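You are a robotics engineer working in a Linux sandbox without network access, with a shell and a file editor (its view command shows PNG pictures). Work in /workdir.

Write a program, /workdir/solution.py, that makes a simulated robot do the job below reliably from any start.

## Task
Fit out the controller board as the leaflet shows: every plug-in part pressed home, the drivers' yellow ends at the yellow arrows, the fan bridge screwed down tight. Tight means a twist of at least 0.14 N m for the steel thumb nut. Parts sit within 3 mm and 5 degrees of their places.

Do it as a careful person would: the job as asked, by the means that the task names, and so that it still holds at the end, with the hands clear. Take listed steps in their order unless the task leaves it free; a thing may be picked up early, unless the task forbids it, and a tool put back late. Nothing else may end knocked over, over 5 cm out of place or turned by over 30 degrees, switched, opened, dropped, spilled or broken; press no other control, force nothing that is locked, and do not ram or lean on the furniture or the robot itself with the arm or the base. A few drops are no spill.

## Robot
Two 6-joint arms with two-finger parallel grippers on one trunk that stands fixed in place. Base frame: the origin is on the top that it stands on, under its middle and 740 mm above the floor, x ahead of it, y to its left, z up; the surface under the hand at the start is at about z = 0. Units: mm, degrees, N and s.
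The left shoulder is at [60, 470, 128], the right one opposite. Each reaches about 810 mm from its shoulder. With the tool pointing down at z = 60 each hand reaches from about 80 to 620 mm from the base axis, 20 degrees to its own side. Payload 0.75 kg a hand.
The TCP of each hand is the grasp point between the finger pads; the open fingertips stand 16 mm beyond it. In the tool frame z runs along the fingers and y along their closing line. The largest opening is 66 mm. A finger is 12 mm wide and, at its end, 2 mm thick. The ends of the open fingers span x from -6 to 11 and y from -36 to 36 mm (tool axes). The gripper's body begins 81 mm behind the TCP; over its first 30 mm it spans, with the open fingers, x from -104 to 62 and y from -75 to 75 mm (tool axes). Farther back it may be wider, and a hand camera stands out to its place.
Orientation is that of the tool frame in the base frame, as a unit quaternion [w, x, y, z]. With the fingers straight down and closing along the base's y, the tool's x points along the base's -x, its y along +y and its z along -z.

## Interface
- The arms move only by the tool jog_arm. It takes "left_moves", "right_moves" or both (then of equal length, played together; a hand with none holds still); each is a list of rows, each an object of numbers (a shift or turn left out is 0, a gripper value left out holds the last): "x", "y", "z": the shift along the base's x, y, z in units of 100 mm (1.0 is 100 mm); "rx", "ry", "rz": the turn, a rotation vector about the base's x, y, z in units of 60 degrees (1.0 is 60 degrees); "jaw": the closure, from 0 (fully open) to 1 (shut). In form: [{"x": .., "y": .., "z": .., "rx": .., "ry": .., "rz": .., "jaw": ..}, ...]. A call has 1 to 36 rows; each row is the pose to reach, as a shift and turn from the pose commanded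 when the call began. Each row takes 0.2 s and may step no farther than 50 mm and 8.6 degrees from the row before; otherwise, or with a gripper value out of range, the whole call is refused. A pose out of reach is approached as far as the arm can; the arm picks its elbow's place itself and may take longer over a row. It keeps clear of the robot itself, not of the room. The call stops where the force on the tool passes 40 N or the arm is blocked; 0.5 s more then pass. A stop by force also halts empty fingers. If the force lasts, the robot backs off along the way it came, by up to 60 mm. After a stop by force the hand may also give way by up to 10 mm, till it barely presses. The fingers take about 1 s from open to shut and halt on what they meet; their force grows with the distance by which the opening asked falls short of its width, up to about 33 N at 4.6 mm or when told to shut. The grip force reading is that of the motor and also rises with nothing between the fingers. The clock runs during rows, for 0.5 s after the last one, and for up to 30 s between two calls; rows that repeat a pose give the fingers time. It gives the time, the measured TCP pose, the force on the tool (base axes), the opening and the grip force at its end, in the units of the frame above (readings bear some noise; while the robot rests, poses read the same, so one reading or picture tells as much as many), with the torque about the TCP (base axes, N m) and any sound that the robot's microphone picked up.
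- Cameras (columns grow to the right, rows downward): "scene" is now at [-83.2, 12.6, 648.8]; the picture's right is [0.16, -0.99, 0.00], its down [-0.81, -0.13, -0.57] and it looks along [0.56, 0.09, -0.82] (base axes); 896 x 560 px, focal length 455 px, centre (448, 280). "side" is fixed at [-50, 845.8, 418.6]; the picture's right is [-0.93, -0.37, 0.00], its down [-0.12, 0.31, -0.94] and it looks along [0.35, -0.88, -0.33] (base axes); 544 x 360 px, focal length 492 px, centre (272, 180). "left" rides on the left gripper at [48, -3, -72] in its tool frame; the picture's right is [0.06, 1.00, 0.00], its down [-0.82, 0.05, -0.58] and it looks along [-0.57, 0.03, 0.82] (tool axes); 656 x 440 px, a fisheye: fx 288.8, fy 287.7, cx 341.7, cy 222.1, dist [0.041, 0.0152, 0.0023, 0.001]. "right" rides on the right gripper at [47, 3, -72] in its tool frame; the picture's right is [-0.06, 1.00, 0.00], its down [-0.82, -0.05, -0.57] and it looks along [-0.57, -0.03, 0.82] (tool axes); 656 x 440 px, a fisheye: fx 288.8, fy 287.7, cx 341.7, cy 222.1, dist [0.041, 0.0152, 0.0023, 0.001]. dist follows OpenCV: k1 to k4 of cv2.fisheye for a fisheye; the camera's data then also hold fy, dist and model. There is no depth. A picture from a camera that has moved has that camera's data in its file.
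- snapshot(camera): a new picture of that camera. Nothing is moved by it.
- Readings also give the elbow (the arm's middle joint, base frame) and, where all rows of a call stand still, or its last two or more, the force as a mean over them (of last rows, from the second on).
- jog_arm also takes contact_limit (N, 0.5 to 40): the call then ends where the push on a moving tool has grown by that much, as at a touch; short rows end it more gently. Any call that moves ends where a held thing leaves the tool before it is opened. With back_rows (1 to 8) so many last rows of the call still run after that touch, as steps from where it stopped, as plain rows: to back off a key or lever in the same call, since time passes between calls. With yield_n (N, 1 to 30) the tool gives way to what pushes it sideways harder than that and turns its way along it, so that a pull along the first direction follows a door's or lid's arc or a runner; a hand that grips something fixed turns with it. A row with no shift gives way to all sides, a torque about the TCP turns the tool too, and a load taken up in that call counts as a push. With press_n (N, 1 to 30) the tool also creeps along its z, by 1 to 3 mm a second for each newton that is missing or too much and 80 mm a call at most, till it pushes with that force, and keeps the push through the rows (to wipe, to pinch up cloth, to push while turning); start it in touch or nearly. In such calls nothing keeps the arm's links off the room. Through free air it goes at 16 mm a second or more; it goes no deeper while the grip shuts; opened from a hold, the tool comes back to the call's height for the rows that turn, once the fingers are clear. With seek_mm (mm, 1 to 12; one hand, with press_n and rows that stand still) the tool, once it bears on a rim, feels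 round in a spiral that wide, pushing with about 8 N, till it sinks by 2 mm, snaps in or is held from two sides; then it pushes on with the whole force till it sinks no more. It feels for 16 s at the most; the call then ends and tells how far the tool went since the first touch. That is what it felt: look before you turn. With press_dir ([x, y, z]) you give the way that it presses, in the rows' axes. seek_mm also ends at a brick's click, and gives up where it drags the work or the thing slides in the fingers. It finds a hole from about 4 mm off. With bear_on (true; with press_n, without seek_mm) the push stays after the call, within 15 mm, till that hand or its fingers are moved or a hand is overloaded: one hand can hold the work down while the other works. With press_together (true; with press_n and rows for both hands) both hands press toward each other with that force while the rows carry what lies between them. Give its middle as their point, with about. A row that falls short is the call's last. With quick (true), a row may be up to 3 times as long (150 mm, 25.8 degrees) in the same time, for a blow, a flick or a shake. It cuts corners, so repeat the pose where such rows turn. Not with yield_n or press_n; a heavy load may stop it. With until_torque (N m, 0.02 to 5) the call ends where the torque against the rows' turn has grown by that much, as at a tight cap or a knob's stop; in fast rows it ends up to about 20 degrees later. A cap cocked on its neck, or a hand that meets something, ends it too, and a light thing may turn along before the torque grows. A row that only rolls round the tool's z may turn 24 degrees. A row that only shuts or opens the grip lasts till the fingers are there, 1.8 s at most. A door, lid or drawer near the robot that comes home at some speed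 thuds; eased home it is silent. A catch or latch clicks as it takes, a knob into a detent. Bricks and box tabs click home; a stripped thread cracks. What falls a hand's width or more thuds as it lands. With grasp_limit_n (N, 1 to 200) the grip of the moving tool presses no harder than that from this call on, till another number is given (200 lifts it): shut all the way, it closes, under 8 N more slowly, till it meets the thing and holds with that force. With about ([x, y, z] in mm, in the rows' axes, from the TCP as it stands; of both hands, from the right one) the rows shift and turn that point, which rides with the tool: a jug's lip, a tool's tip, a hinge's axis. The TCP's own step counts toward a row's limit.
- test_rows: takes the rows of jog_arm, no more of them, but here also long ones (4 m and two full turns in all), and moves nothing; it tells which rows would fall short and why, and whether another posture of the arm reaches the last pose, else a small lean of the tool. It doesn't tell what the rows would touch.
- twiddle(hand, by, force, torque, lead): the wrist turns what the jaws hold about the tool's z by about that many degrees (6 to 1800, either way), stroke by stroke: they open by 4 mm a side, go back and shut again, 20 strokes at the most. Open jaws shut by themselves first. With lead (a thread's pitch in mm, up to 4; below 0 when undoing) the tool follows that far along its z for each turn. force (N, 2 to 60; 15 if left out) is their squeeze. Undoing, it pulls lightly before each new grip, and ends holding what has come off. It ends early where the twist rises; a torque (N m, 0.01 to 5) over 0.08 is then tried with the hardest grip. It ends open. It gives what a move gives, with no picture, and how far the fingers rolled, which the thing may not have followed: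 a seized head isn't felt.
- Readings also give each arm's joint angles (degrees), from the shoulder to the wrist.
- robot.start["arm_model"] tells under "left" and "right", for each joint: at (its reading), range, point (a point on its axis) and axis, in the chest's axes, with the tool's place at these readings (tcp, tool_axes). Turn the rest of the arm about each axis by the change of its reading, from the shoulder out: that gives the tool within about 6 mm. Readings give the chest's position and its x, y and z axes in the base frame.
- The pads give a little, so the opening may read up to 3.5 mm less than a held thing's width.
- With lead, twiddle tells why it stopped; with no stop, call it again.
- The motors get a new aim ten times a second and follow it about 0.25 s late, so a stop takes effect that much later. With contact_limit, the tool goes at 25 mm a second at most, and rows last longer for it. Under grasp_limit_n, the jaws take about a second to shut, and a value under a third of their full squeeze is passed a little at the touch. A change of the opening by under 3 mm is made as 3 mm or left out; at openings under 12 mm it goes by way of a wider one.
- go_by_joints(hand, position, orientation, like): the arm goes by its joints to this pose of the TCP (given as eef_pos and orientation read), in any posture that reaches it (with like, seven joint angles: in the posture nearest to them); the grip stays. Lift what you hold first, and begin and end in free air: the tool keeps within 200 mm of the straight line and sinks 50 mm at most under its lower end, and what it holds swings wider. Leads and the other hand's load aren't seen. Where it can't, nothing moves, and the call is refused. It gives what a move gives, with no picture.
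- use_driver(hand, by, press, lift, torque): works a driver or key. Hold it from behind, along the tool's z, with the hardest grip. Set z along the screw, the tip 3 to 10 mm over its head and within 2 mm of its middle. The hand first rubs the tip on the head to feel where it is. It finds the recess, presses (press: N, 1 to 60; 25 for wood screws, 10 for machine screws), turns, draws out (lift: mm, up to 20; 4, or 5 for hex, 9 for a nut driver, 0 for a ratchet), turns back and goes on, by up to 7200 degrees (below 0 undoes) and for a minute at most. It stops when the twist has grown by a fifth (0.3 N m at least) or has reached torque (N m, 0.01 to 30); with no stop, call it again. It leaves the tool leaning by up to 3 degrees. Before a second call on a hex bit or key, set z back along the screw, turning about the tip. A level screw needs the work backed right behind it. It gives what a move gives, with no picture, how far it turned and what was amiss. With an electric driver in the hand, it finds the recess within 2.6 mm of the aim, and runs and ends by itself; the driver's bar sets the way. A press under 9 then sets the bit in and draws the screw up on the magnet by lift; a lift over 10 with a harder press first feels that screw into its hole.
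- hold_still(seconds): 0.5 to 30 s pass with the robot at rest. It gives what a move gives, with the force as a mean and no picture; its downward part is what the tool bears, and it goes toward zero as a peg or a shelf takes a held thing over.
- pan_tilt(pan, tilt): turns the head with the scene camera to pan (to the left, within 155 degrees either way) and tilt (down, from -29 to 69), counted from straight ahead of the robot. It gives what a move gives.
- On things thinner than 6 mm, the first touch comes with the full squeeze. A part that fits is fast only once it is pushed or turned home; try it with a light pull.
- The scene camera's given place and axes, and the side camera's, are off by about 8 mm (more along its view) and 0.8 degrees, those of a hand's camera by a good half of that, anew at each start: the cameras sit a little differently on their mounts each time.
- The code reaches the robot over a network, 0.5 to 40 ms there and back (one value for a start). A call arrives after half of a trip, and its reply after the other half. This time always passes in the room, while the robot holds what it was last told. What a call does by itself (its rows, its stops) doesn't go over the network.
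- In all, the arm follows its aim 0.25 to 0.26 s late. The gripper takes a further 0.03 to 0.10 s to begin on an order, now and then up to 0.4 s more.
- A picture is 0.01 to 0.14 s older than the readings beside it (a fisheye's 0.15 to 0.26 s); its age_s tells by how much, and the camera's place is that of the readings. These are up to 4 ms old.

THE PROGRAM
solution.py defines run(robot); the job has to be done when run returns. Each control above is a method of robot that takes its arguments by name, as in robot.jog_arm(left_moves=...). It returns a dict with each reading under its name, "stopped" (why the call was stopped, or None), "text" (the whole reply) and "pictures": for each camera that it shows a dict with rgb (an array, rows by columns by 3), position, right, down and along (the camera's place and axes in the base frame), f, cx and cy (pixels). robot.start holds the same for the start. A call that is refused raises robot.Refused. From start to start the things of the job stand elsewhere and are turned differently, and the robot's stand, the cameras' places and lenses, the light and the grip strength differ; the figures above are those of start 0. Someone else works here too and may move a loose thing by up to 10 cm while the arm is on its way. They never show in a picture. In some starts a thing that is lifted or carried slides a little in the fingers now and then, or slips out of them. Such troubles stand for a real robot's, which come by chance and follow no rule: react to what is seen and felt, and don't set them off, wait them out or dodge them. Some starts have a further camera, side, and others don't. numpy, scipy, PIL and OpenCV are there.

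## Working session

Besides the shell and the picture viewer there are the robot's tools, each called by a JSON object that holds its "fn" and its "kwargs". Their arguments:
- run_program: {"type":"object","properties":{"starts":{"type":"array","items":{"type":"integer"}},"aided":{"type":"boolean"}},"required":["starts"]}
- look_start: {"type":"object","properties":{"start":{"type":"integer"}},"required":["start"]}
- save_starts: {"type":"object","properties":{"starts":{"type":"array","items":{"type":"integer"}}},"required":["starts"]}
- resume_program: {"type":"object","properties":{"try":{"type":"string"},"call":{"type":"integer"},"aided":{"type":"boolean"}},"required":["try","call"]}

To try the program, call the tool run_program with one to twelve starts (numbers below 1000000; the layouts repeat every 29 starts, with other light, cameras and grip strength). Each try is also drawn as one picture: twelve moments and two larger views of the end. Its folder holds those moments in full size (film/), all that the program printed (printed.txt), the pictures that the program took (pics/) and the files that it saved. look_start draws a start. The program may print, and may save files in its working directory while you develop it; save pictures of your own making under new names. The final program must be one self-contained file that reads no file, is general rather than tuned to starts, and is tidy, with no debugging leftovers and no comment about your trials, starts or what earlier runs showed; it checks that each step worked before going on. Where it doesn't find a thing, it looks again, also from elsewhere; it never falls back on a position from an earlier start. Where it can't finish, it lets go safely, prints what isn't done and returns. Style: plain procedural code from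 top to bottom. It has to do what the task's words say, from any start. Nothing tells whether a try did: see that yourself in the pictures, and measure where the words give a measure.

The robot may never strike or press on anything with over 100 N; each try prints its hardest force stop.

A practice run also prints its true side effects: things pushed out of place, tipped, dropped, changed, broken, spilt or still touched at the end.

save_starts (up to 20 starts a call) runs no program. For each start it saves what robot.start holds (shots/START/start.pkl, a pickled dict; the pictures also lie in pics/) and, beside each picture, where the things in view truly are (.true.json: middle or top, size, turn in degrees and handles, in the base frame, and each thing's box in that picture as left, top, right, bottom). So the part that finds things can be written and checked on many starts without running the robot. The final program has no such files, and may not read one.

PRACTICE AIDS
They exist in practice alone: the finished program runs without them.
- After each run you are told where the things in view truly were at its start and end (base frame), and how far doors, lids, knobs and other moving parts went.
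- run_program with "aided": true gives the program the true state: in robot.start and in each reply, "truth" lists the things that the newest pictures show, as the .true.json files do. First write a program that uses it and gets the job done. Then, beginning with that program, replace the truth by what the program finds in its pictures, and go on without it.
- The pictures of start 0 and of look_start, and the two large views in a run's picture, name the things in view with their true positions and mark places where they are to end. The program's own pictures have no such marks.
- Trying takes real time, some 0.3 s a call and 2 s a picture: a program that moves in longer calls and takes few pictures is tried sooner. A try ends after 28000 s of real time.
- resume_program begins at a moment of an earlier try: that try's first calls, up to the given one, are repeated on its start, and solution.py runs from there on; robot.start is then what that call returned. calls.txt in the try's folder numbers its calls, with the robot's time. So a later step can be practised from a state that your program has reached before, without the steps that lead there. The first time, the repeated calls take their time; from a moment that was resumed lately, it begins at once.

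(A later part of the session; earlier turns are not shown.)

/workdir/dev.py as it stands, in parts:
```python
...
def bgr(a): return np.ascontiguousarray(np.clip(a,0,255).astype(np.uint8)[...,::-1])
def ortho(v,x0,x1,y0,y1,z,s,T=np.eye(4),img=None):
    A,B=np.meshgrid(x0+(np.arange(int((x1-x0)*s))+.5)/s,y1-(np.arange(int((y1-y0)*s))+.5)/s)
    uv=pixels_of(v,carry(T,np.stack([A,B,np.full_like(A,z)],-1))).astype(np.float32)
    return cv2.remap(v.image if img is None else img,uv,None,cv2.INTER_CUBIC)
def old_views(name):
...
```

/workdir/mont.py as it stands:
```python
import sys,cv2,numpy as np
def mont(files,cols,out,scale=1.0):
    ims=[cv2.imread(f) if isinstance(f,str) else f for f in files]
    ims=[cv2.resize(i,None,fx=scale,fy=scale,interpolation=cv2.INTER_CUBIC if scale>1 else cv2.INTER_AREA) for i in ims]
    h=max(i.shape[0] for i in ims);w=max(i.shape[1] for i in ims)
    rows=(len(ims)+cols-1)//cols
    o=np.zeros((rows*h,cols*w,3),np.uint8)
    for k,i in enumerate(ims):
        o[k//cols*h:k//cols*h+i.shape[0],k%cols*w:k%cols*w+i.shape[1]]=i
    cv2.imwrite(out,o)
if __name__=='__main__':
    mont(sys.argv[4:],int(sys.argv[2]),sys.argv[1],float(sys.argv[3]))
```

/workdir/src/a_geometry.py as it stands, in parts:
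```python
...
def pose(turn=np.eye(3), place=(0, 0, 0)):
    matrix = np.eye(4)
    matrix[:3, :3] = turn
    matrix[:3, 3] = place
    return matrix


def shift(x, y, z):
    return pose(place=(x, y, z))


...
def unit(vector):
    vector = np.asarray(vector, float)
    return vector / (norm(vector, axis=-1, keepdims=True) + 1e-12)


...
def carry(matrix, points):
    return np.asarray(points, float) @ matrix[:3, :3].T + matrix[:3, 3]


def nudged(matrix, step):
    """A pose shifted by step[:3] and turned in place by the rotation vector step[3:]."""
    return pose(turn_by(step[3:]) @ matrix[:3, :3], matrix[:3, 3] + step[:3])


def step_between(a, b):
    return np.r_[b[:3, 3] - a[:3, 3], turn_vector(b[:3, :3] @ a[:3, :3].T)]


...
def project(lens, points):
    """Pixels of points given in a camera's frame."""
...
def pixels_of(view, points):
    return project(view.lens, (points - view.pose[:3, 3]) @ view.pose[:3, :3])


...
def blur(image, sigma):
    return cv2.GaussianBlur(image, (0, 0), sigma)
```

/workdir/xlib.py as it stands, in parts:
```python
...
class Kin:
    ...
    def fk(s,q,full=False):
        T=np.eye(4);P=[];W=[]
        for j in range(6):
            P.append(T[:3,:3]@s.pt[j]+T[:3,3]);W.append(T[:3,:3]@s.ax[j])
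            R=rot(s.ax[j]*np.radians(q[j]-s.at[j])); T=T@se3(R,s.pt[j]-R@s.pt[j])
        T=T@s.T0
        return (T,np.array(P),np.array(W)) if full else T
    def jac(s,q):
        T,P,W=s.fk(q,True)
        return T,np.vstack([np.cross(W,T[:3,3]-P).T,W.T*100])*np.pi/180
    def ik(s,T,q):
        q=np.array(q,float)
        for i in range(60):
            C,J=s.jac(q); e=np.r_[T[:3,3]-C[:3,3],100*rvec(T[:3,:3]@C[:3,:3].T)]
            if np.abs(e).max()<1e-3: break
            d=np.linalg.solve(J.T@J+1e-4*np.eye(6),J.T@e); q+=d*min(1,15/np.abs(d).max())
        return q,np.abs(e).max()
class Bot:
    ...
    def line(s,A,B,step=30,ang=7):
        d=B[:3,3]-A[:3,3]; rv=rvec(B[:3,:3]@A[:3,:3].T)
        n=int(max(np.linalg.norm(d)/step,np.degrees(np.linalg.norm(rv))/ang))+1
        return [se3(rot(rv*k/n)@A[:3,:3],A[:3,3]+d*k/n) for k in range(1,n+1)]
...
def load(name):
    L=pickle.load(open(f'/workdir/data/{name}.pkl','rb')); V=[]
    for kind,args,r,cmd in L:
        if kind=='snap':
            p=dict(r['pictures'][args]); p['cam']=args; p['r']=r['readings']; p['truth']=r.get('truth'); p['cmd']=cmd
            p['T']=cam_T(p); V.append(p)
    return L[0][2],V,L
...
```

View /workdir/v/a.png

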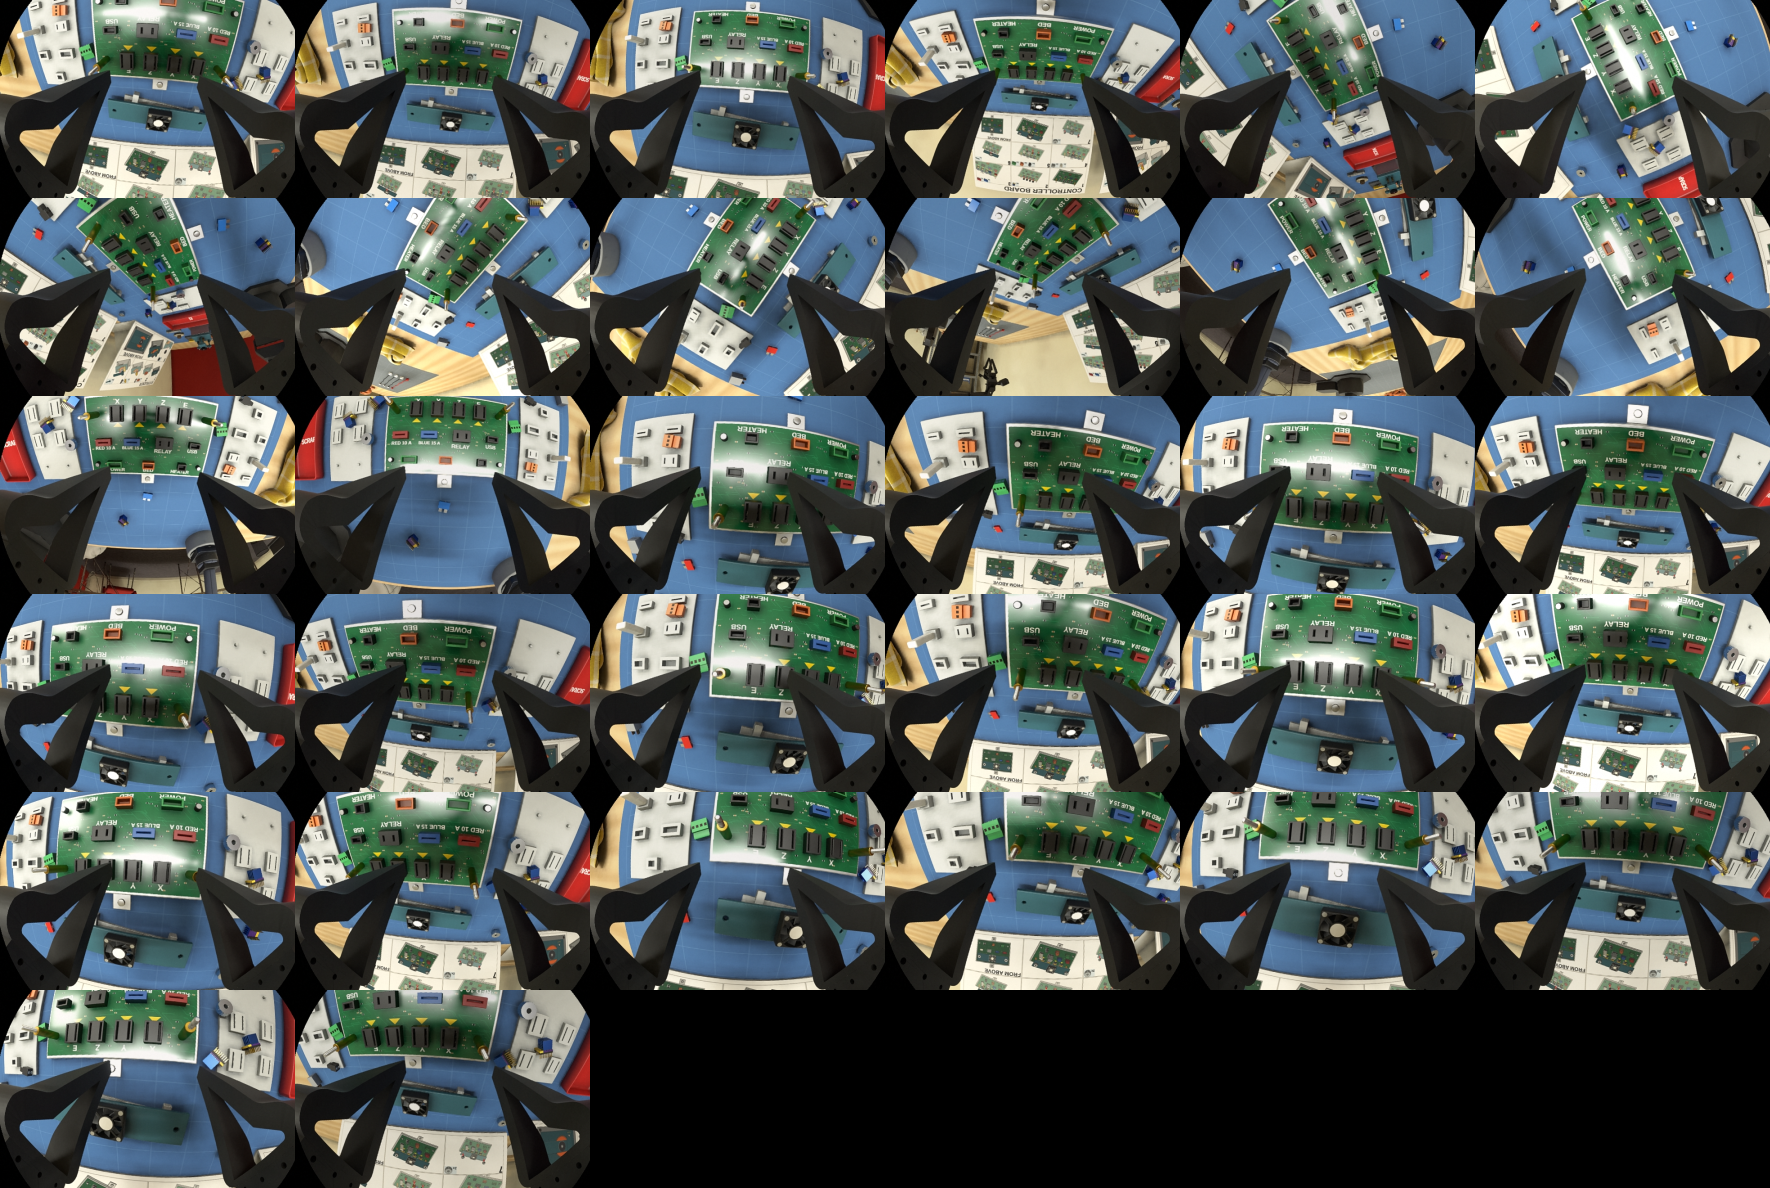

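```bash
cd /workdir; cat > src/d_grid.py <<'E'


# ---------------------------------------------------------------- where a camera is: the mat's grid

GRID_PITCH = 50.0


def mat_mask(image):
    red, green, blue = cv2.split(blur(image, 1.5) + 2)
    mat = (blue > 1.25 * red) & (blue < 3.6 * red) & (green > 1.1 * red) & (blue > 1.12 * green) & (blue < 1.85 * green)
    return (mat & (blue > 35)).astype(np.uint8)


def grid_marks(view):
    """Rays to bits of the mat's lines, in the camera's frame, the axis that each bit fixes and its strength."""
    eye = view.pose[:3, 3]
    cell = max(eye[2], 110) / 170
    steps = np.arange(-300, 300) * cell
    ground = np.stack([*np.meshgrid(eye[0] + steps, eye[1] + steps, indexing="ij"), np.zeros((600, 600))], -1)
    pixels = pixels_of(view, ground).astype(np.float32)
    red, green, blue = cv2.split(blur(view.image, 0.6) + 4)
    light = cv2.remap(np.log(0.6 * red + 0.4 * green), pixels, None, cv2.INTER_LINEAR)
    on_mat = cv2.remap(cv2.erode(mat_mask(view.image), np.ones((3, 3))), pixels, None, cv2.INTER_NEAREST)
    points, axes, strengths = [], [], []
    for axis in (0, 1):
        flat, mat = (light, on_mat) if axis == 0 else (light.T.copy(), on_mat.T.copy())
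        smooth = cv2.GaussianBlur(flat, (19, 7), sigmaX=4.0, sigmaY=0.9)[:, 4::9]
        mat = cv2.erode(mat, np.ones((9, 13)), borderValue=0)[:, 4::9] > 0
        above, below = smooth - np.roll(smooth, 3, 0), smooth - np.roll(smooth, -3, 0)
        ridge = (above + below) / 2
        before, after = np.roll(ridge, 1, 0), np.roll(ridge, -1, 0)
        floor = max(0.012, 3.5 * np.median(np.abs(ridge[mat]))) if mat.any() else 1
        peak = mat & (ridge > before) & (ridge >= after) & (ridge > floor) & (ridge < 0.3)
        i, k = np.nonzero(peak & (np.minimum(above, below) > 0.45 * ridge))
        across = i + 0.5 * (before - after)[i, k] / (before + after - 2 * ridge)[i, k]
        found = (np.c_[across, 4 + 9 * k] - 300) * cell
        points.append(found if axis == 0 else found[:, ::-1])
        axes.append(np.full(len(i), axis))
        strengths.append(np.minimum(ridge[i, k] / floor, 2.5))
    points = np.concatenate(points)
    rays = unit(np.c_[points, np.full(len(points), -eye[2])]) @ view.pose[:3, :3]
    return Record(rays=rays, axes=np.concatenate(axes), strengths=np.concatenate(strengths))


def grid_lock(view, marks, spread):
    """Searches the camera's turn and height for those at which the marks repeat with the grid's pitch.

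    Returns that pose, and where the lines then lie modulo the pitch."""
    rays = marks.rays @ view.pose[:3, :3].T
    weights = marks.strengths * rays[:, 2] ** 2
    random = np.random.default_rng(0)
    width = np.array([spread, spread, spread, 0.8 * spread])
    tries = random.normal(size=(2500, 4)) * width
    for _ in range(6):
        turned = np.einsum("hij,nj->hni", Rotation.from_rotvec(tries[:, :3]).as_matrix(), rays, optimize=True)
        height = view.pose[2, 3] * (1 + tries[:, 3:])
        ground = np.where(marks.axes == 0, turned[..., 0], turned[..., 1]) * height / -turned[..., 2]
        waves = weights * np.exp(2j * np.pi / GRID_PITCH * ground.astype(np.float32))
        sums = np.array([waves[:, marks.axes == axis].sum(1) for axis in (0, 1)]).T
        order = np.argsort(-np.abs(sums).sum(1))
        best, phase = tries[order[0]], np.angle(sums[order[0]]) * GRID_PITCH / (2 * np.pi)
        width *= 0.5
        tries = np.r_[tries[order[:10]], np.repeat(tries[order[:10]], 30, 0) + random.normal(size=(300, 4)) * width]
    locked = nudged(view.pose, np.r_[0, 0, view.pose[2, 3] * best[3], best[:3]])
    return locked, locked[:2, 3] + phase


def grid_terms(camera, marks, origin):
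    """How far the marks miss the grid's lines, in pixels, and how a nudge of the camera changes that."""
    rays = marks.rays @ camera[:3, :3].T
    across = np.eye(3)[marks.axes]
    ranges = camera[2, 3] / -np.minimum(rays[:, 2], -0.05)
    along = np.sum((camera[:3, 3] + rays * ranges[:, None]) * across, 1) - origin[marks.axes]
    normals = across + np.outer(np.sum(rays * across, 1) / -np.minimum(rays[:, 2], -0.05), Z)
    scale = 290 / (ranges * norm(normals, axis=1))
    misses = ((along + GRID_PITCH / 2) % GRID_PITCH - GRID_PITCH / 2) * scale
    return misses, np.c_[normals, np.cross(rays * ranges[:, None], normals)] * scale[:, None]
E
cat > t1.py <<'E'
from dev import *
for name in ('views1','close5','close12'):
  s,V=old_views(name); ims=[]
  for i,v in enumerate(V):
    if v.hand not in('left','right') or i%3: continue
    t=time.time(); m=grid_marks(v); t1=time.time(); P,o=grid_lock(v,m,np.radians(3)); t2=time.time()
    for c in (4,3,2,1.5,1,1,1):
        r,J=grid_terms(P,m,o); w=m.strengths*np.maximum(0,1-(r/c/1.5)**2)**2
        H=J.T@(J*w[:,None])+np.diag([1e-3]*3+[1]*3); P=nudged(P,-np.linalg.solve(H,J.T@(w*r)))
    d=step_between(v.read,P); ok=np.abs(r)<1.5
    print(name,i,v.hand,len(r),ok.sum(),'rms %.2f'%r[ok].std(),'o',o%50,'dz %.1f'%d[2],np.degrees(d[3:]),'t %.2f %.2f'%(t1-t,t2-t1))
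    im=bgr(v.image)
    for p,k in zip(project(v.lens,m.rays),ok): cv2.circle(im,tuple(np.round(p).astype(int)),1,(0,255,0) if k else (0,0,255),-1)
    ims.append(im)
  mont(ims[:6],3,f'v/a_{name}.png',0.9)
E
python t1.py
```

```text
views1 0 left 73 72 rms 0.15 o [27.03 27.53] dz 1.4 [-3.16  0.    0.43] t 0.05 0.02
views1 3 left 74 71 rms 0.17 o [25.44 27.98] dz 1.1 [-3.15  0.03  0.39] t 0.03 0.02
views1 6 left 78 76 rms 0.18 o [25.35 27.22] dz 1.3 [-3.32  0.1   0.21] t 0.04 0.02
views1 9 left 240 236 rms 0.16 o [27.81 23.71] dz 3.5 [-3.16  0.18  0.18] t 0.03 0.06
views1 12 left 209 208 rms 0.13 o [28.16 29.22] dz -0.9 [-3.32  0.19  0.25] t 0.03 0.05
views1 15 left 259 256 rms 0.18 o [30.85 29.45] dz -1.3 [-3.33  0.33  0.25] t 0.03 0.06
views1 18 left 189 180 rms 0.17 o [30.95 26.63] dz -2.0 [-2.54  1.57 -0.33] t 0.03 0.05
views1 21 left 156 148 rms 0.14 o [26.28 26.76] dz -1.1 [-3.26 -0.51  1.09] t 0.03 0.04
views1 24 left 88 80 rms 0.20 o [26.72 28.73] dz 1.2 [-3.13  0.16  0.44] t 0.03 0.02
views1 27 left 127 120 rms 0.16 o [26.35 26.96] dz -1.3 [-3.27 -0.62  0.97] t 0.03 0.03
views1 30 left 70 68 rms 0.14 o [26.43 27.79] dz 1.0 [-3.01 -0.18  0.33] t 0.03 0.02
views1 33 left 112 106 rms 0.14 o [23.71 25.94] dz -1.7 [-3.28 -0.69  0.88] t 0.03 0.03
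views1 36 left 77 76 rms 0.18 o [25.93 26.98] dz 0.1 [-3.11 -0.56  0.37] t 0.03 0.02
close5 0 left 307 304 rms 0.21 o [16.55 23.48] dz 4.4 [-0.7   0.28 -0.35] t 0.03 0.07
close5 3 left 207 206 rms 0.18 o [28.02 17.64] dz 8.1 [-0.69  0.76 -0.53] t 0.03 0.05
close5 6 left 212 210 rms 0.17 o [28.07 33.58] dz 6.1 [-0.68  0.53 -0.55] t 0.03 0.05
close5 9 left 211 205 rms 0.15 o [28.38 15.13] dz 4.4 [-0.57  0.26 -0.28] t 0.03 0.05
close5 12 left 242 235 rms 0.18 o [36.48 28.26] dz 4.3 [-0.34  0.74 -0.61] t 0.03 0.05
close5 15 left 172 161 rms 0.12 o [27.65 15.44] dz 3.4 [-0.29 -0.3  -0.22] t 0.03 0.04
close5 18 left 76 69 rms 0.11 o [36.95 27.75] dz 3.6 [-0.72  0.41 -0.67] t 0.03 0.02
close5 21 left 179 176 rms 0.14 o [16.8  21.15] dz 3.9 [-0.63  0.02 -0.27] t 0.03 0.04
close5 24 left 209 205 rms 0.22 o [30.88 17.65] dz 7.0 [-0.85  0.47 -0.45] t 0.03 0.05
close5 27 left 177 174 rms 0.17 o [27.43 34.32] dz 5.6 [-0.65  0.33 -0.63] t 0.03 0.04
close5 30 right 110 107 rms 0.17 o [24.02 23.39] dz -4.7 [ 1.05  2.54 -0.71] t 0.03 0.03
close12 0 left 213 213 rms 0.14 o [33.85 28.93] dz -0.4 [-2.02  1.1   3.57] t 0.03 0.05
close12 3 left 110 107 rms 0.21 o [28.2  31.63] dz -3.9 [-2.3   0.96  2.78] t 0.03 0.02
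close12 6 left 175 174 rms 0.18 o [28.51 20.77] dz -1.4 [-1.95  1.61  2.67] t 0.03 0.04
close12 9 left 130 123 rms 0.21 o [20.54 26.81] dz -1.2 [-2.37 -1.05  3.38] t 0.03 0.03
close12 12 left 77 73 rms 0.19 o [29.41 21.18] dz -2.9 [-2.29 -0.2   2.64] t 0.03 0.02
close12 15 right 117 116 rms 0.16 o [18.9  17.83] dz -3.7 [ 0.43 -0.31  1.16] t 0.03 0.03
close12 18 right 211 210 rms 0.20 o [34.02 19.98] dz -3.3 [1.74 1.1  1.24] t 0.03 0.05
```

View /workdir/v/a_close12.png

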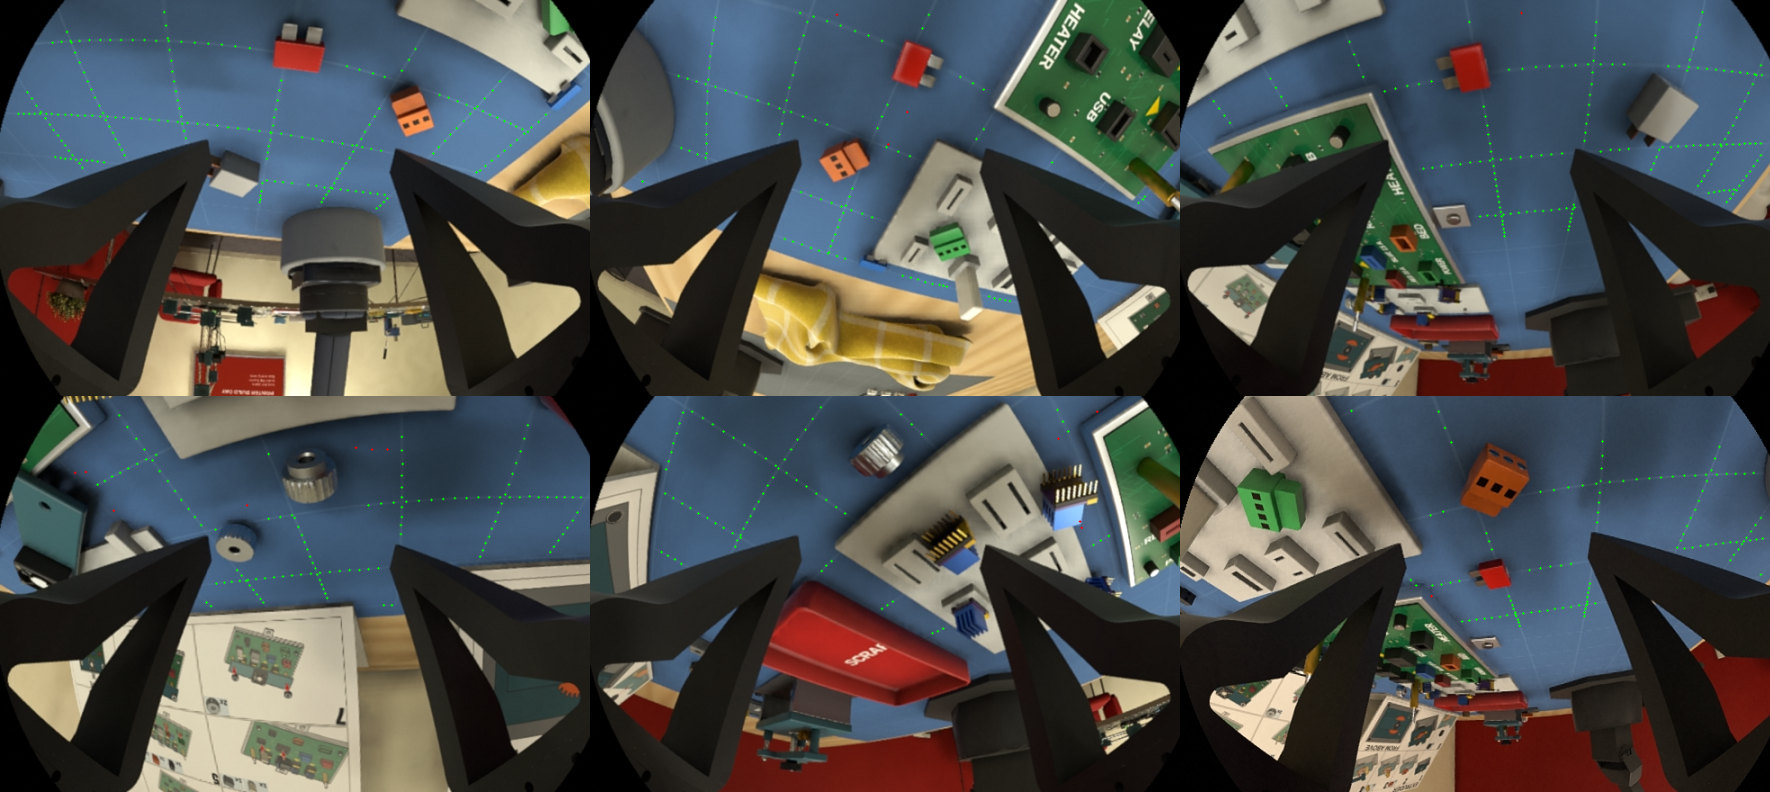

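```bash
cd /workdir; cat > t2.py <<'E'
from dev import *
import xlib
from scipy.optimize import least_squares
out={}
for name in ('views1','close1','close5','close12','grip'):
  s,V=old_views(name); W=[]
  for i,v in enumerate(V):
    if v.hand not in('left','right'): continue
    if v.pose[2,2]>-0.3: continue
    m=grid_marks(v)
    if len(m.rays)<40: continue
    P,o=grid_lock(v,m,np.radians(3))
    o0=np.array([25.,25]); P[:2,3]-=(o-o0+25)%50-25
    for c in (4,3,2,1.5,1,1,1):
        r,J=grid_terms(P,m,o0); w=m.strengths*np.maximum(0,1-(r/c/1.5)**2)**2
        H=J.T@(J*w[:,None])+np.diag([1e-3]*3+[1]*3); P=nudged(P,-np.linalg.solve(H,J.T@(w*r)))
    if (np.abs(r)<1).mean()<0.8: print('bad',name,i);continue
    v.pose=P; v.H=H/0.3**2; v.i=i; v.image=v.image.astype(np.uint8); W.append(v)
  out[name]=(s,W)
pickle.dump(out,open('data/loc.pkl','wb'))
E
python t2.py; cat > t3.py <<'E'
from dev import *
import xlib
from scipy.optimize import least_squares
D=pickle.load(open('data/loc.pkl','rb'))
def feats(K,q):
    T,P,W=K.fk(q,True); 
    pts=[(P[2],0.5,2),(P[4],0.7,4),(carry(T,[-20,0,-100]),0.7,6)]
    tau=np.array([sum(m*W[j]@np.cross(p-P[j],[0,0,-9.81e-3]) for p,m,k in pts if k>j) for j in range(6)])
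    return tau
for name,(s,W) in D.items():
  for h in('left',):
    V=[v for v in W if v.hand==h]; K=xlib.Kin(s,h)
    if len(V)<10: continue
    for v in V: v.tau=feats(K,v.q); v.rel=inverse(K.fk(v.q))@v.read; v.L=np.linalg.cholesky(inverse(inverse(v.H)+np.diag([.3**2]*3+[np.radians(.08)**2]*3))).T
    def model(x,v): return shift(x[18],x[19],x[20])@K.fk(v.q+x[:6]+x[6:12]*v.tau)@v.rel@nudged(np.eye(4),np.r_[x[12:15],np.radians(x[15:18])])
    for sc in (1e-3,1):
      sig=np.array([3]*6+[sc]*6+[4]*3+[.5]*3+[10,10,2])
      def f(x): return np.concatenate([v.L@step_between(model(x,v),v.pose) for v in V]+[x/sig])
      r=least_squares(f,np.zeros(21),x_scale=sig); x=r.x
      E=np.array([step_between(model(x,v),v.pose) for v in V]); E[:,3:]*=57.3
      print(name,h,len(V),'off',x[:6],'comp',x[6:12],'mount',x[12:18],'base',x[18:]); print('    rms',E.std(0),'chi',np.sqrt(np.mean(r.fun**2)))
    if name in('close5',):
      for v,e in zip(V,E):
        T,J=K.jac(v.q); dq=K.ik(v.pose@inverse(v.rel@nudged(np.eye(4),np.r_[x[12:15],np.radians(x[15:18])]))-np.c_[np.zeros((4,3)),np.r_[x[18:],0]],v.q)[0]-v.q
        print(v.i,v.q.round(),e,dq)
E
python t3.py
```

```text
bad close1 45
bad close5 26
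views1 left 37 off [-0.52 -0.13 -0.31  2.12 -1.99 -0.65] comp [-0.  0. -0. -0. -0.  0.] mount [-0.    1.16  3.74 -0.   -0.19  0.19] base [-6.88  3.43  0.89]
    rms [0.34 0.27 0.58 0.08 0.08 0.05] chi 1.0911362172437382
views1 left 37 off [-0.54 -0.54  0.54  2.13 -1.88 -0.71] comp [ 0.    0.04 -0.2  -0.05  0.12 -0.03] mount [-0.02  1.24  3.51 -0.01 -0.17  0.16] base [-6.56  2.83 -0.21]
    rms [0.27 0.29 0.56 0.07 0.07 0.05] chi 1.0274903850933497
close1 left 28 off [-0.69 -0.32 -0.18  2.19 -1.94 -0.94] comp [ 0.  0. -0. -0.  0.  0.] mount [-0.5   1.44  3.31 -0.13 -0.33  0.12] base [-7.87  1.98 -0.07]
    rms [0.26 0.26 1.16 0.13 0.12 0.05] chi 1.810765128489439
close1 left 28 off [-0.69 -0.49 -0.03  2.19 -1.87 -0.93] comp [ 0.    0.03 -0.05 -0.18 -0.07  0.05] mount [-0.5   1.51  3.08 -0.07 -0.32  0.12] base [-7.85  1.96 -0.61]
    rms [0.25 0.27 1.16 0.12 0.12 0.05] chi 1.805939155080811
close5 left 27 off [-0.18 -0.14  0.21  0.69 -0.49 -0.96] comp [ 0. -0. -0.  0. -0.  0.] mount [  0.09  -1.82 -10.15   0.06  -0.3   -0.15] base [-1.42  0.5   0.92]
    rms [0.27 0.26 0.33 0.09 0.08 0.09] chi 0.9561862421232185
close5 left 27 off [-0.19 -0.01  0.36  0.7  -0.5  -0.98] comp [ 0.   -0.02 -0.06 -0.03  0.    0.02] mount [  0.08  -2.04 -10.02   0.07  -0.3   -0.16] base [-1.54  0.66  1.25]
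    rms [0.27 0.22 0.31 0.09 0.08 0.09] chi 0.916423499624959
0 [  60.   20.  100.   25.   71. -121.] [ 0.06 -0.14 -0.22  0.04  0.13 -0.02] [-0.22 -0.05  0.08  0.78 -0.37 -1.01]
1 [ 61.  12. 116.  32.  45. -80.] [ 0.09 -0.28  0.02  0.08  0.09 -0.04] [-0.2  -0.04  0.03  0.68 -0.33 -0.93]
2 [ 70.   8. 122.   0.  26.  -0.] [ 0.39 -0.2   0.44  0.11  0.06 -0.1 ] [-0.25 -0.07 -0.01  0.87 -0.25 -1.28]
3 [70. 19. 98.  0. 63.  0.] [ 0.3   0.07 -0.14  0.08  0.02 -0.02] [-0.23 -0.08  0.1   0.69 -0.43 -1.03]
4 [ 79.  12. 116. -32.  45.  80.] [ 0.04 -0.4   0.1  -0.02  0.06  0.01] [-0.21 -0.07  0.07  0.8  -0.49 -1.08]
5 [ 80.  20. 102. -26.  70. 121.] [ 0.12 -0.26  0.    0.08 -0.02  0.04] [-0.19 -0.06  0.05  0.68 -0.38 -0.99]
6 [ 72.  21.  98.  -8.  76. 155.] [ 0.02  0.04 -0.16  0.02  0.1   0.06] [-0.22 -0.11  0.16  0.79 -0.48 -1.  ]
7 [  62.    2.  127.   26.   64. -128.] [-0.07  0.01  0.45 -0.08  0.07  0.03] [-0.22 -0.17  0.18  0.8  -0.44 -1.02]
8 [ 63.  -7. 139.  35.  43. -88.] [-0.28  0.25  0.3  -0.14 -0.09  0.1 ] [-0.15 -0.26  0.29  0.75 -0.65 -0.94]
9 [ 76. -13. 145.   0.  23.  -0.] [-0.48  0.07  0.17 -0.11 -0.03  0.13] [-0.07 -0.19  0.23  0.43 -0.57 -0.51]
10 [ 76.   0. 124.   0.  56.  -0.] [ 0.25  0.09  0.17 -0.05 -0.11  0.03] [-0.21 -0.16  0.18  0.58 -0.54 -0.9 ]
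11 [ 88.  -7. 139. -35.  42.  88.] [-0.26 -0.13  0.15 -0.14  0.01 -0.02] [-0.14 -0.14  0.2   0.63 -0.59 -0.87]
12 [ 89.   2. 128. -26.  64. 128.] [-0.44 -0.27  0.29 -0.07 -0.03 -0.01] [-0.09 -0.11  0.15  0.68 -0.47 -0.89]
13 [ 79.   3. 125.  -8.  68. 157.] [ 0.09  0.13  0.37 -0.09 -0.09 -0.06] [-0.18 -0.19  0.24  0.6  -0.56 -0.97]
14 [  13.  -14.  145.   25.   64. -132.] [-0.07  0.09 -0.22  0.02  0.1   0.03] [-0.21  0.01  0.19  0.7  -0.46 -0.96]
15 [ 12. -24. 154.  33.  47. -90.] [ 0.03 -0.05 -0.46  0.08  0.04 -0.01] [-0.12  0.08  0.19  0.67 -0.64 -0.95]
16 [ 30. -33. 159.  -0.  29.   0.] [-0.66 -0.38 -0.34  0.12 -0.04  0.25] [ 0.23 -0.06  0.24 -0.13 -0.55  0.3 ]
17 [ 30. -15. 141.   0.  54.  -0.] [ 0.06  0.01 -0.16  0.22 -0.    0.06] [-0.11  0.02  0.14  0.45 -0.47 -0.7 ]
18 [ 49. -25. 154. -33.  46.  90.] [ 0.23  0.15 -0.32 -0.12 -0.01 -0.01] [-0.35 -0.03  0.24  0.68 -0.75 -1.05]
19 [ 48. -14. 145. -25.  64. 132.] [ 0.01  0.1  -0.31 -0.06  0.03 -0.01] [-0.25 -0.03  0.25  0.71 -0.64 -1.03]
20 [ 35. -14. 143.  -8.  67. 158.] [-0.47  0.06 -0.48  0.01  0.19 -0.27] [-0.22  0.01  0.24  0.72 -0.49 -1.31]
21 [  40.  -12.  142.   25.   64. -131.] [ 0.33  0.1  -0.03 -0.01  0.12 -0.01] [-0.31  0.01  0.13  0.74 -0.37 -1.11]
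22 [ 40. -22. 152.  34.  46. -91.] [ 0.24  0.36 -0.03 -0.01  0.05 -0.1 ] [-0.37 -0.03  0.17  0.74 -0.35 -1.24]
23 [ 58. -30. 158.  -0.  28.   0.] [ 0.15 -0.03  0.7   0.15  0.05  0.09] [-0.2  -0.07 -0.01  0.55 -0.17 -0.8 ]
24 [ 58. -13. 139.   0.  54.  -0.] [-0.    0.6  -0.54 -0.05 -0.09 -0.02] [-0.24 -0.15  0.34  0.64 -0.7  -1.03]
25 [ 75. -22. 152. -34.  45.  90.] [ 0.21 -0.3   0.21 -0.14  0.14 -0.08] [-0.37 -0.06  0.13  0.89 -0.71 -1.32]
27 [ 62. -11. 140.  -8.  67. 158.] [-0.26 -0.12  0.18  0.01  0.03 -0.13] [-0.14 -0.08  0.17  0.7  -0.45 -1.07]
close12 left 13 off [-0.68 -0.15  0.17  2.3  -1.68  1.  ] comp [ 0. -0. -0. -0.  0.  0.] mount [ 1.51  1.59  6.77 -0.31  0.34  0.16] base [-4.87  0.98  0.51]
    rms [0.12 0.19 0.63 0.07 0.11 0.08] chi 1.0641289593419498
close12 left 13 off [-0.63  0.05  1.57  2.29 -1.59  1.06] comp [-0.   -0.04 -0.43 -0.42 -0.17 -0.  ] mount [ 1.54  1.12  6.59 -0.18  0.37  0.18] base [-4.61  1.34  0.3 ]
    rms [0.13 0.2  0.38 0.08 0.08 0.07] chi 0.8349159738698044
grip left 18 off [-0.1  -0.18  0.19 -0.06  1.55  1.28] comp [ 0.  0. -0. -0. -0.  0.] mount [ 1.71  2.5   0.42 -0.2  -0.05 -0.07] base [ 5.98 -0.51  1.07]
    rms [0.77 0.45 0.14 0.05 0.04 0.05] chi 1.1785880711300598
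grip left 18 off [-0.1  -0.41  0.58 -0.06  1.76  1.29] comp [-0.    0.03 -0.14 -0.33 -0.13 -0.01] mount [ 1.73  1.85  1.14 -0.16 -0.04 -0.06] base [ 6.01 -0.54  0.83]
    rms [0.77 0.45 0.14 0.05 0.04 0.05] chi 1.1764550374415024
```

```bash
cd /workdir; sed -i "s/if name in('close5',):/if name in('grip','close1'):/; s/print(v.i,v.q.round(),e,dq)/print(v.i,v.q.round(1),e,'cmd-read',(v.cmd-v.tool)[:3,3])/" t3.py; python t3.py | grep -v "^views\|^close5\|^close12\|rms" | cut -c1-170
```

```text
close1 left 28 off [-0.69 -0.32 -0.18  2.19 -1.94 -0.94] comp [ 0.  0. -0. -0.  0.  0.] mount [-0.5   1.44  3.31 -0.13 -0.33  0.12] base [-7.87  1.98 -0.07]
close1 left 28 off [-0.69 -0.49 -0.03  2.19 -1.87 -0.93] comp [ 0.    0.03 -0.05 -0.18 -0.07  0.05] mount [-0.5   1.51  3.08 -0.07 -0.32  0.12] base [-7.85  1.96 -0.61]
0 [  67.1   -4.1  133.8   25.8   64.1 -128.3] [ 0.12 -0.07  1.61 -0.22 -0.03 -0.02] cmd-read [ 0.36 -1.63 -6.21]
1 [ 66.8 -12.7 144.4  34.6  43.9 -88.9] [-0.25  0.21  0.38 -0.19 -0.   -0.  ] cmd-read [-0.12 -1.99  0.09]
2 [ 81.  -19.3 150.2   1.1  24.6  -1.4] [-0.14  0.28  0.8  -0.19 -0.05  0.05] cmd-read [-0.31 -1.64  1.19]
3 [ 81.6  -5.2 130.2   0.   54.8   0.1] [ 0.61  0.51  0.82 -0.25 -0.15  0.  ] cmd-read [ 1.21 -2.52 -2.12]
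4 [ 95.6 -12.9 144.7 -34.7  42.4  88.4] [-0.14 -0.32  1.33 -0.18 -0.03  0.01] cmd-read [0.47 0.63 0.99]
5 [ 96.4  -3.7 134.2 -26.2  63.7 129. ] [-0.33  0.02  1.38 -0.23 -0.04 -0.14] cmd-read [ 1.4  -2.74 -3.41]
6 [ 84.8  -3.1 131.3  -7.7  67.5 156.8] [-0.15  0.35  1.18 -0.21  0.01 -0.13] cmd-read [-0.22 -2.95  1.68]
7 [  58.8    7.6  119.    25.7   66.1 -125.4] [ 0.36 -0.05  0.21 -0.11  0.11 -0.  ] cmd-read [ 0.37 -0.11 -5.3 ]
8 [ 58.9  -0.7 132.2  34.3  43.2 -86.5] [ 0.09 -0.26  0.85 -0.06 -0.06  0.01] cmd-read [ 0.63 -2.37  4.  ]
9 [ 70.5  -6.3 138.5   0.9  23.9  -1.3] [-0.26 -0.44  1.17  0.01 -0.03  0.07] cmd-read [-0.62 -2.48  4.8 ]
10 [ 71.    5.8 116.4   0.2  57.5  -0.1] [ 0.35  0.01  1.15  0.01 -0.21  0.05] cmd-read [ 1.94 -3.56 -1.82]
11 [ 82.6  -0.9 132.5 -34.2  42.1  85.7] [-0.   -0.44  1.32 -0.16  0.02 -0.01] cmd-read [ 0.94 -1.67  4.7 ]
12 [ 83.6   7.8 119.9 -26.1  65.7 125.9] [ 0.18 -0.37  1.6  -0.16  0.05  0.06] cmd-read [ 1.88 -3.59 -1.5 ]
13 [ 74.2   8.8 116.1  -7.9  70.9 156.3] [-0.   -0.08  1.33 -0.17  0.06  0.03] cmd-read [ 1.86 -3.26  2.39]
14 [  14.3    2.2  126.2   26.    65.  -126.8] [-0.15 -0.12 -1.71  0.09  0.25 -0.02] cmd-read [ 1.09 -1.56 -5.66]
15 [ 14.6  -5.7 137.8  35.   42.7 -87.5] [ 0.05 -0.08 -1.28  0.07  0.28 -0.05] cmd-read [ 2.37 -1.23  2.84]
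16 [ 26.6 -11.4 143.4   0.7  23.8  -0.7] [-0.18  0.56 -1.47 -0.05  0.06 -0.1 ] cmd-read [ 2.04 -1.85  2.84]
17 [ 26.9   1.  123.    0.1  55.7   0. ] [ 0.36  0.45 -1.54  0.2   0.1   0.01] cmd-read [ 4.3  -1.82 -1.4 ]
18 [ 38.7  -6.  137.9 -34.6  41.7  86.4] [-0.15  0.2  -0.81 -0.04  0.05 -0.06] cmd-read [ 0.78 -0.12  2.24]
19 [ 39.6   2.3 127.  -26.3  64.  126.5] [ 0.02 -0.05 -0.97  0.03  0.14 -0.01] cmd-read [ 3.13 -0.81 -1.66]
20 [ 30.2   3.  123.6  -7.9  68.9 156.6] [-0.01  0.02 -1.25  0.03  0.28 -0.  ] cmd-read [2.49 0.07 1.15]
21 [  24.8    0.4  128.7   26.    64.2 -127.3] [-0.37 -0.06 -1.7  -0.01  0.22  0.  ] cmd-read [-0.14 -1.72 -4.84]
22 [ 25.1  -7.8 140.   35.1  42.7 -88.2] [-0.44 -0.19 -1.14  0.08  0.18 -0.02] cmd-read [ 1.43 -1.53  2.56]
23 [ 37.7 -13.9 145.8   0.9  23.8  -1.1] [-0.08  0.03 -0.81 -0.04  0.16 -0.  ] cmd-read [ 1.95 -2.25  2.46]
24 [ 38.   -1.1 125.5   0.2  55.1  -0.3] [ 0.2   0.27 -0.81  0.13  0.02 -0.  ] cmd-read [ 3.63 -2.69 -1.71]
25 [ 50.3  -8.1 140.  -34.2  41.8  86.4] [ 0.15 -0.24 -0.5   0.01  0.07  0.03] cmd-read [ 0.53 -0.63  1.56]
26 [ 51.8   0.5 129.4 -26.6  63.7 127.8] [ 0.43  0.12 -0.59 -0.07  0.17 -0.01] cmd-read [ 3.42 -1.07 -1.94]
27 [ 41.3   1.3 126.1  -7.7  68.1 156.4] [-0.03 -0.14 -0.89  0.08  0.21 -0.  ] cmd-read [ 2.8  -1.22  2.57]
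grip left 18 off [-0.1  -0.18  0.19 -0.06  1.55  1.28] comp [ 0.  0. -0. -0. -0.  0.] mount [ 1.71  2.5   0.42 -0.2  -0.05 -0.07] base [ 5.98 -0.51  1.07]
grip left 18 off [-0.1  -0.41  0.58 -0.06  1.76  1.29] comp [-0.    0.03 -0.14 -0.33 -0.13 -0.01] mount [ 1.73  1.85  1.14 -0.16 -0.04 -0.06] base [ 6.01 -0.54  0.83]
10 [ 65.5  -0.5 115.   -0.5  66.5  65.4] [ 1.24  0.64 -0.05  0.01 -0.02 -0.01] cmd-read [ 3.1 -3.9  5.8]
11 [ 65.7  -0.5 114.7  -0.6  66.7  65.6] [1.   0.58 0.   0.02 0.   0.09] cmd-read [ 3.1 -2.4  3.6]
12 [ 65.4  -0.8 114.9  -0.8  66.9  65.5] [ 0.89  0.5  -0.13  0.04 -0.05 -0.02] cmd-read [ 1.8 -4.7  3.3]
13 [ 65.4  -0.8 115.   -0.5  66.6  65.5] [ 0.97  0.52  0.04  0.03 -0.02  0.1 ] cmd-read [ 2.8 -4.4  4.1]
14 [ 65.3  -0.3 114.6  -0.6  66.6  65.7] [ 0.27  0.07 -0.07  0.06 -0.07 -0.02] cmd-read [ 1.  -2.1  4.5]
15 [ 65.4  -0.7 114.5  -0.6  66.8  65.6] [-0.22  0.17 -0.01  0.01  0.02 -0.06] cmd-read [ 1.5 -1.9  1.9]
16 [ 65.4  -0.7 114.7  -0.7  66.8  65.6] [ 0.01  0.03 -0.09  0.02  0.   -0.03] cmd-read [ 1.7 -3.3  2.6]
17 [ 65.3  -0.7 114.6  -0.6  66.7  65.3] [-0.16  0.1   0.05  0.04 -0.01  0.01] cmd-read [ 0.7 -2.8  2.6]
18 [ 65.5  -0.3 114.2  -0.4  66.6  65.9] [-0.27 -0.18  0.03 -0.01  0.02  0.07] cmd-read [1.5 0.3 2.8]
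19 [ 65.3  -0.3 114.2  -0.3  66.6  65.7] [-0.87 -0.92  0.33 -0.19  0.09 -0.  ] cmd-read [0.9 0.2 3. ]
20 [ 65.3  -0.4 114.5  -0.4  66.3  65.6] [-2.06 -1.08 -0.15  0.03 -0.07 -0.03] cmd-read [ 1.  -1.1  4.2]
21 [ 65.7  -0.2 114.3  -0.4  66.5  66. ] [-1.   -0.39  0.13 -0.04  0.11 -0.12] cmd-read [3.1 0.6 4.3]
28 [  64.1   14.1   92.5    0.5   75.8 -116.1] [ 0.04 -0.33 -0.23  0.05  0.02 -0.03] cmd-read [ 2.9 -0.3 10.5]
30 [ 64.   14.   92.6   0.5  75.6 -71.5] [-0.01  0.09  0.18 -0.02 -0.02  0.01] cmd-read [ 2.1 -0.6 10.7]
32 [ 64.   13.7  93.5   0.5  74.6 -26.6] [-0.19 -0.   -0.19  0.01 -0.01 -0.01] cmd-read [ 2.  -1.1 12.4]
34 [64.  13.6 93.5  0.1 74.5 18.9] [-0.04  0.    0.01 -0.03 -0.02  0.01] cmd-read [ 0.8 -1.6 12.1]
36 [64.2 13.5 93.5 -0.2 74.5 63.9] [ 0.16  0.19 -0.04 -0.03  0.02  0.02] cmd-read [ 1.  -1.7 11.7]
38 [ 64.4  13.5  93.5  -0.6  75.2 109.3] [ 0.29 -0.02  0.18  0.01  0.01  0.01] cmd-read [ 2.  -3.5 11.3]
```

```bash
cd /workdir; cat > t4.py <<'E'
from dev import *
D=pickle.load(open('data/loc.pkl','rb')); s,V=D['views1']
for v in V: v.image=v.image.astype(np.float32)
def mosaic(z,x0,x1,y0,y1,sc):
    S=[];Wt=[]
    for v in V[5:]:
        o=ortho(v,x0,x1,y0,y1,z,sc); 
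        fing=cv2.dilate((cv2.morphologyEx((blur(v.image,1).max(2)<70).astype(np.uint8),cv2.MORPH_OPEN,np.ones((21,21)))),np.ones((13,13))).astype(np.float32)
        ok=ortho(v,x0,x1,y0,y1,z,sc,img=1-fing)>0.9
        o[~ok]=np.nan; S.append(o)
    return np.nan_to_num(np.nanmedian(S,0))
m=mosaic(8,195,375,70,290,4.5)
im=bgr(m*1.3)
for x in range(200,375,10): cv2.putText(im,str(x),(int((x-195)*4.5)-12,12),0,0.4,(0,255,255)); cv2.line(im,(int((x-195)*4.5),14),(int((x-195)*4.5),22),(0,255,255))
for y in range(80,290,10): cv2.putText(im,str(y),(0,int((290-y)*4.5)+4),0,0.4,(0,255,255)); cv2.line(im,(26,int((290-y)*4.5)),(34,int((290-y)*4.5)),(0,255,255))
cv2.imwrite('v/a.png',im)
mont([bgr(V[i].image*1.3) for i in (22,27,30,11)],2,'v/b.png',1.4)
E
python t4.py 2>/dev/null
```

```text
(no output)
```

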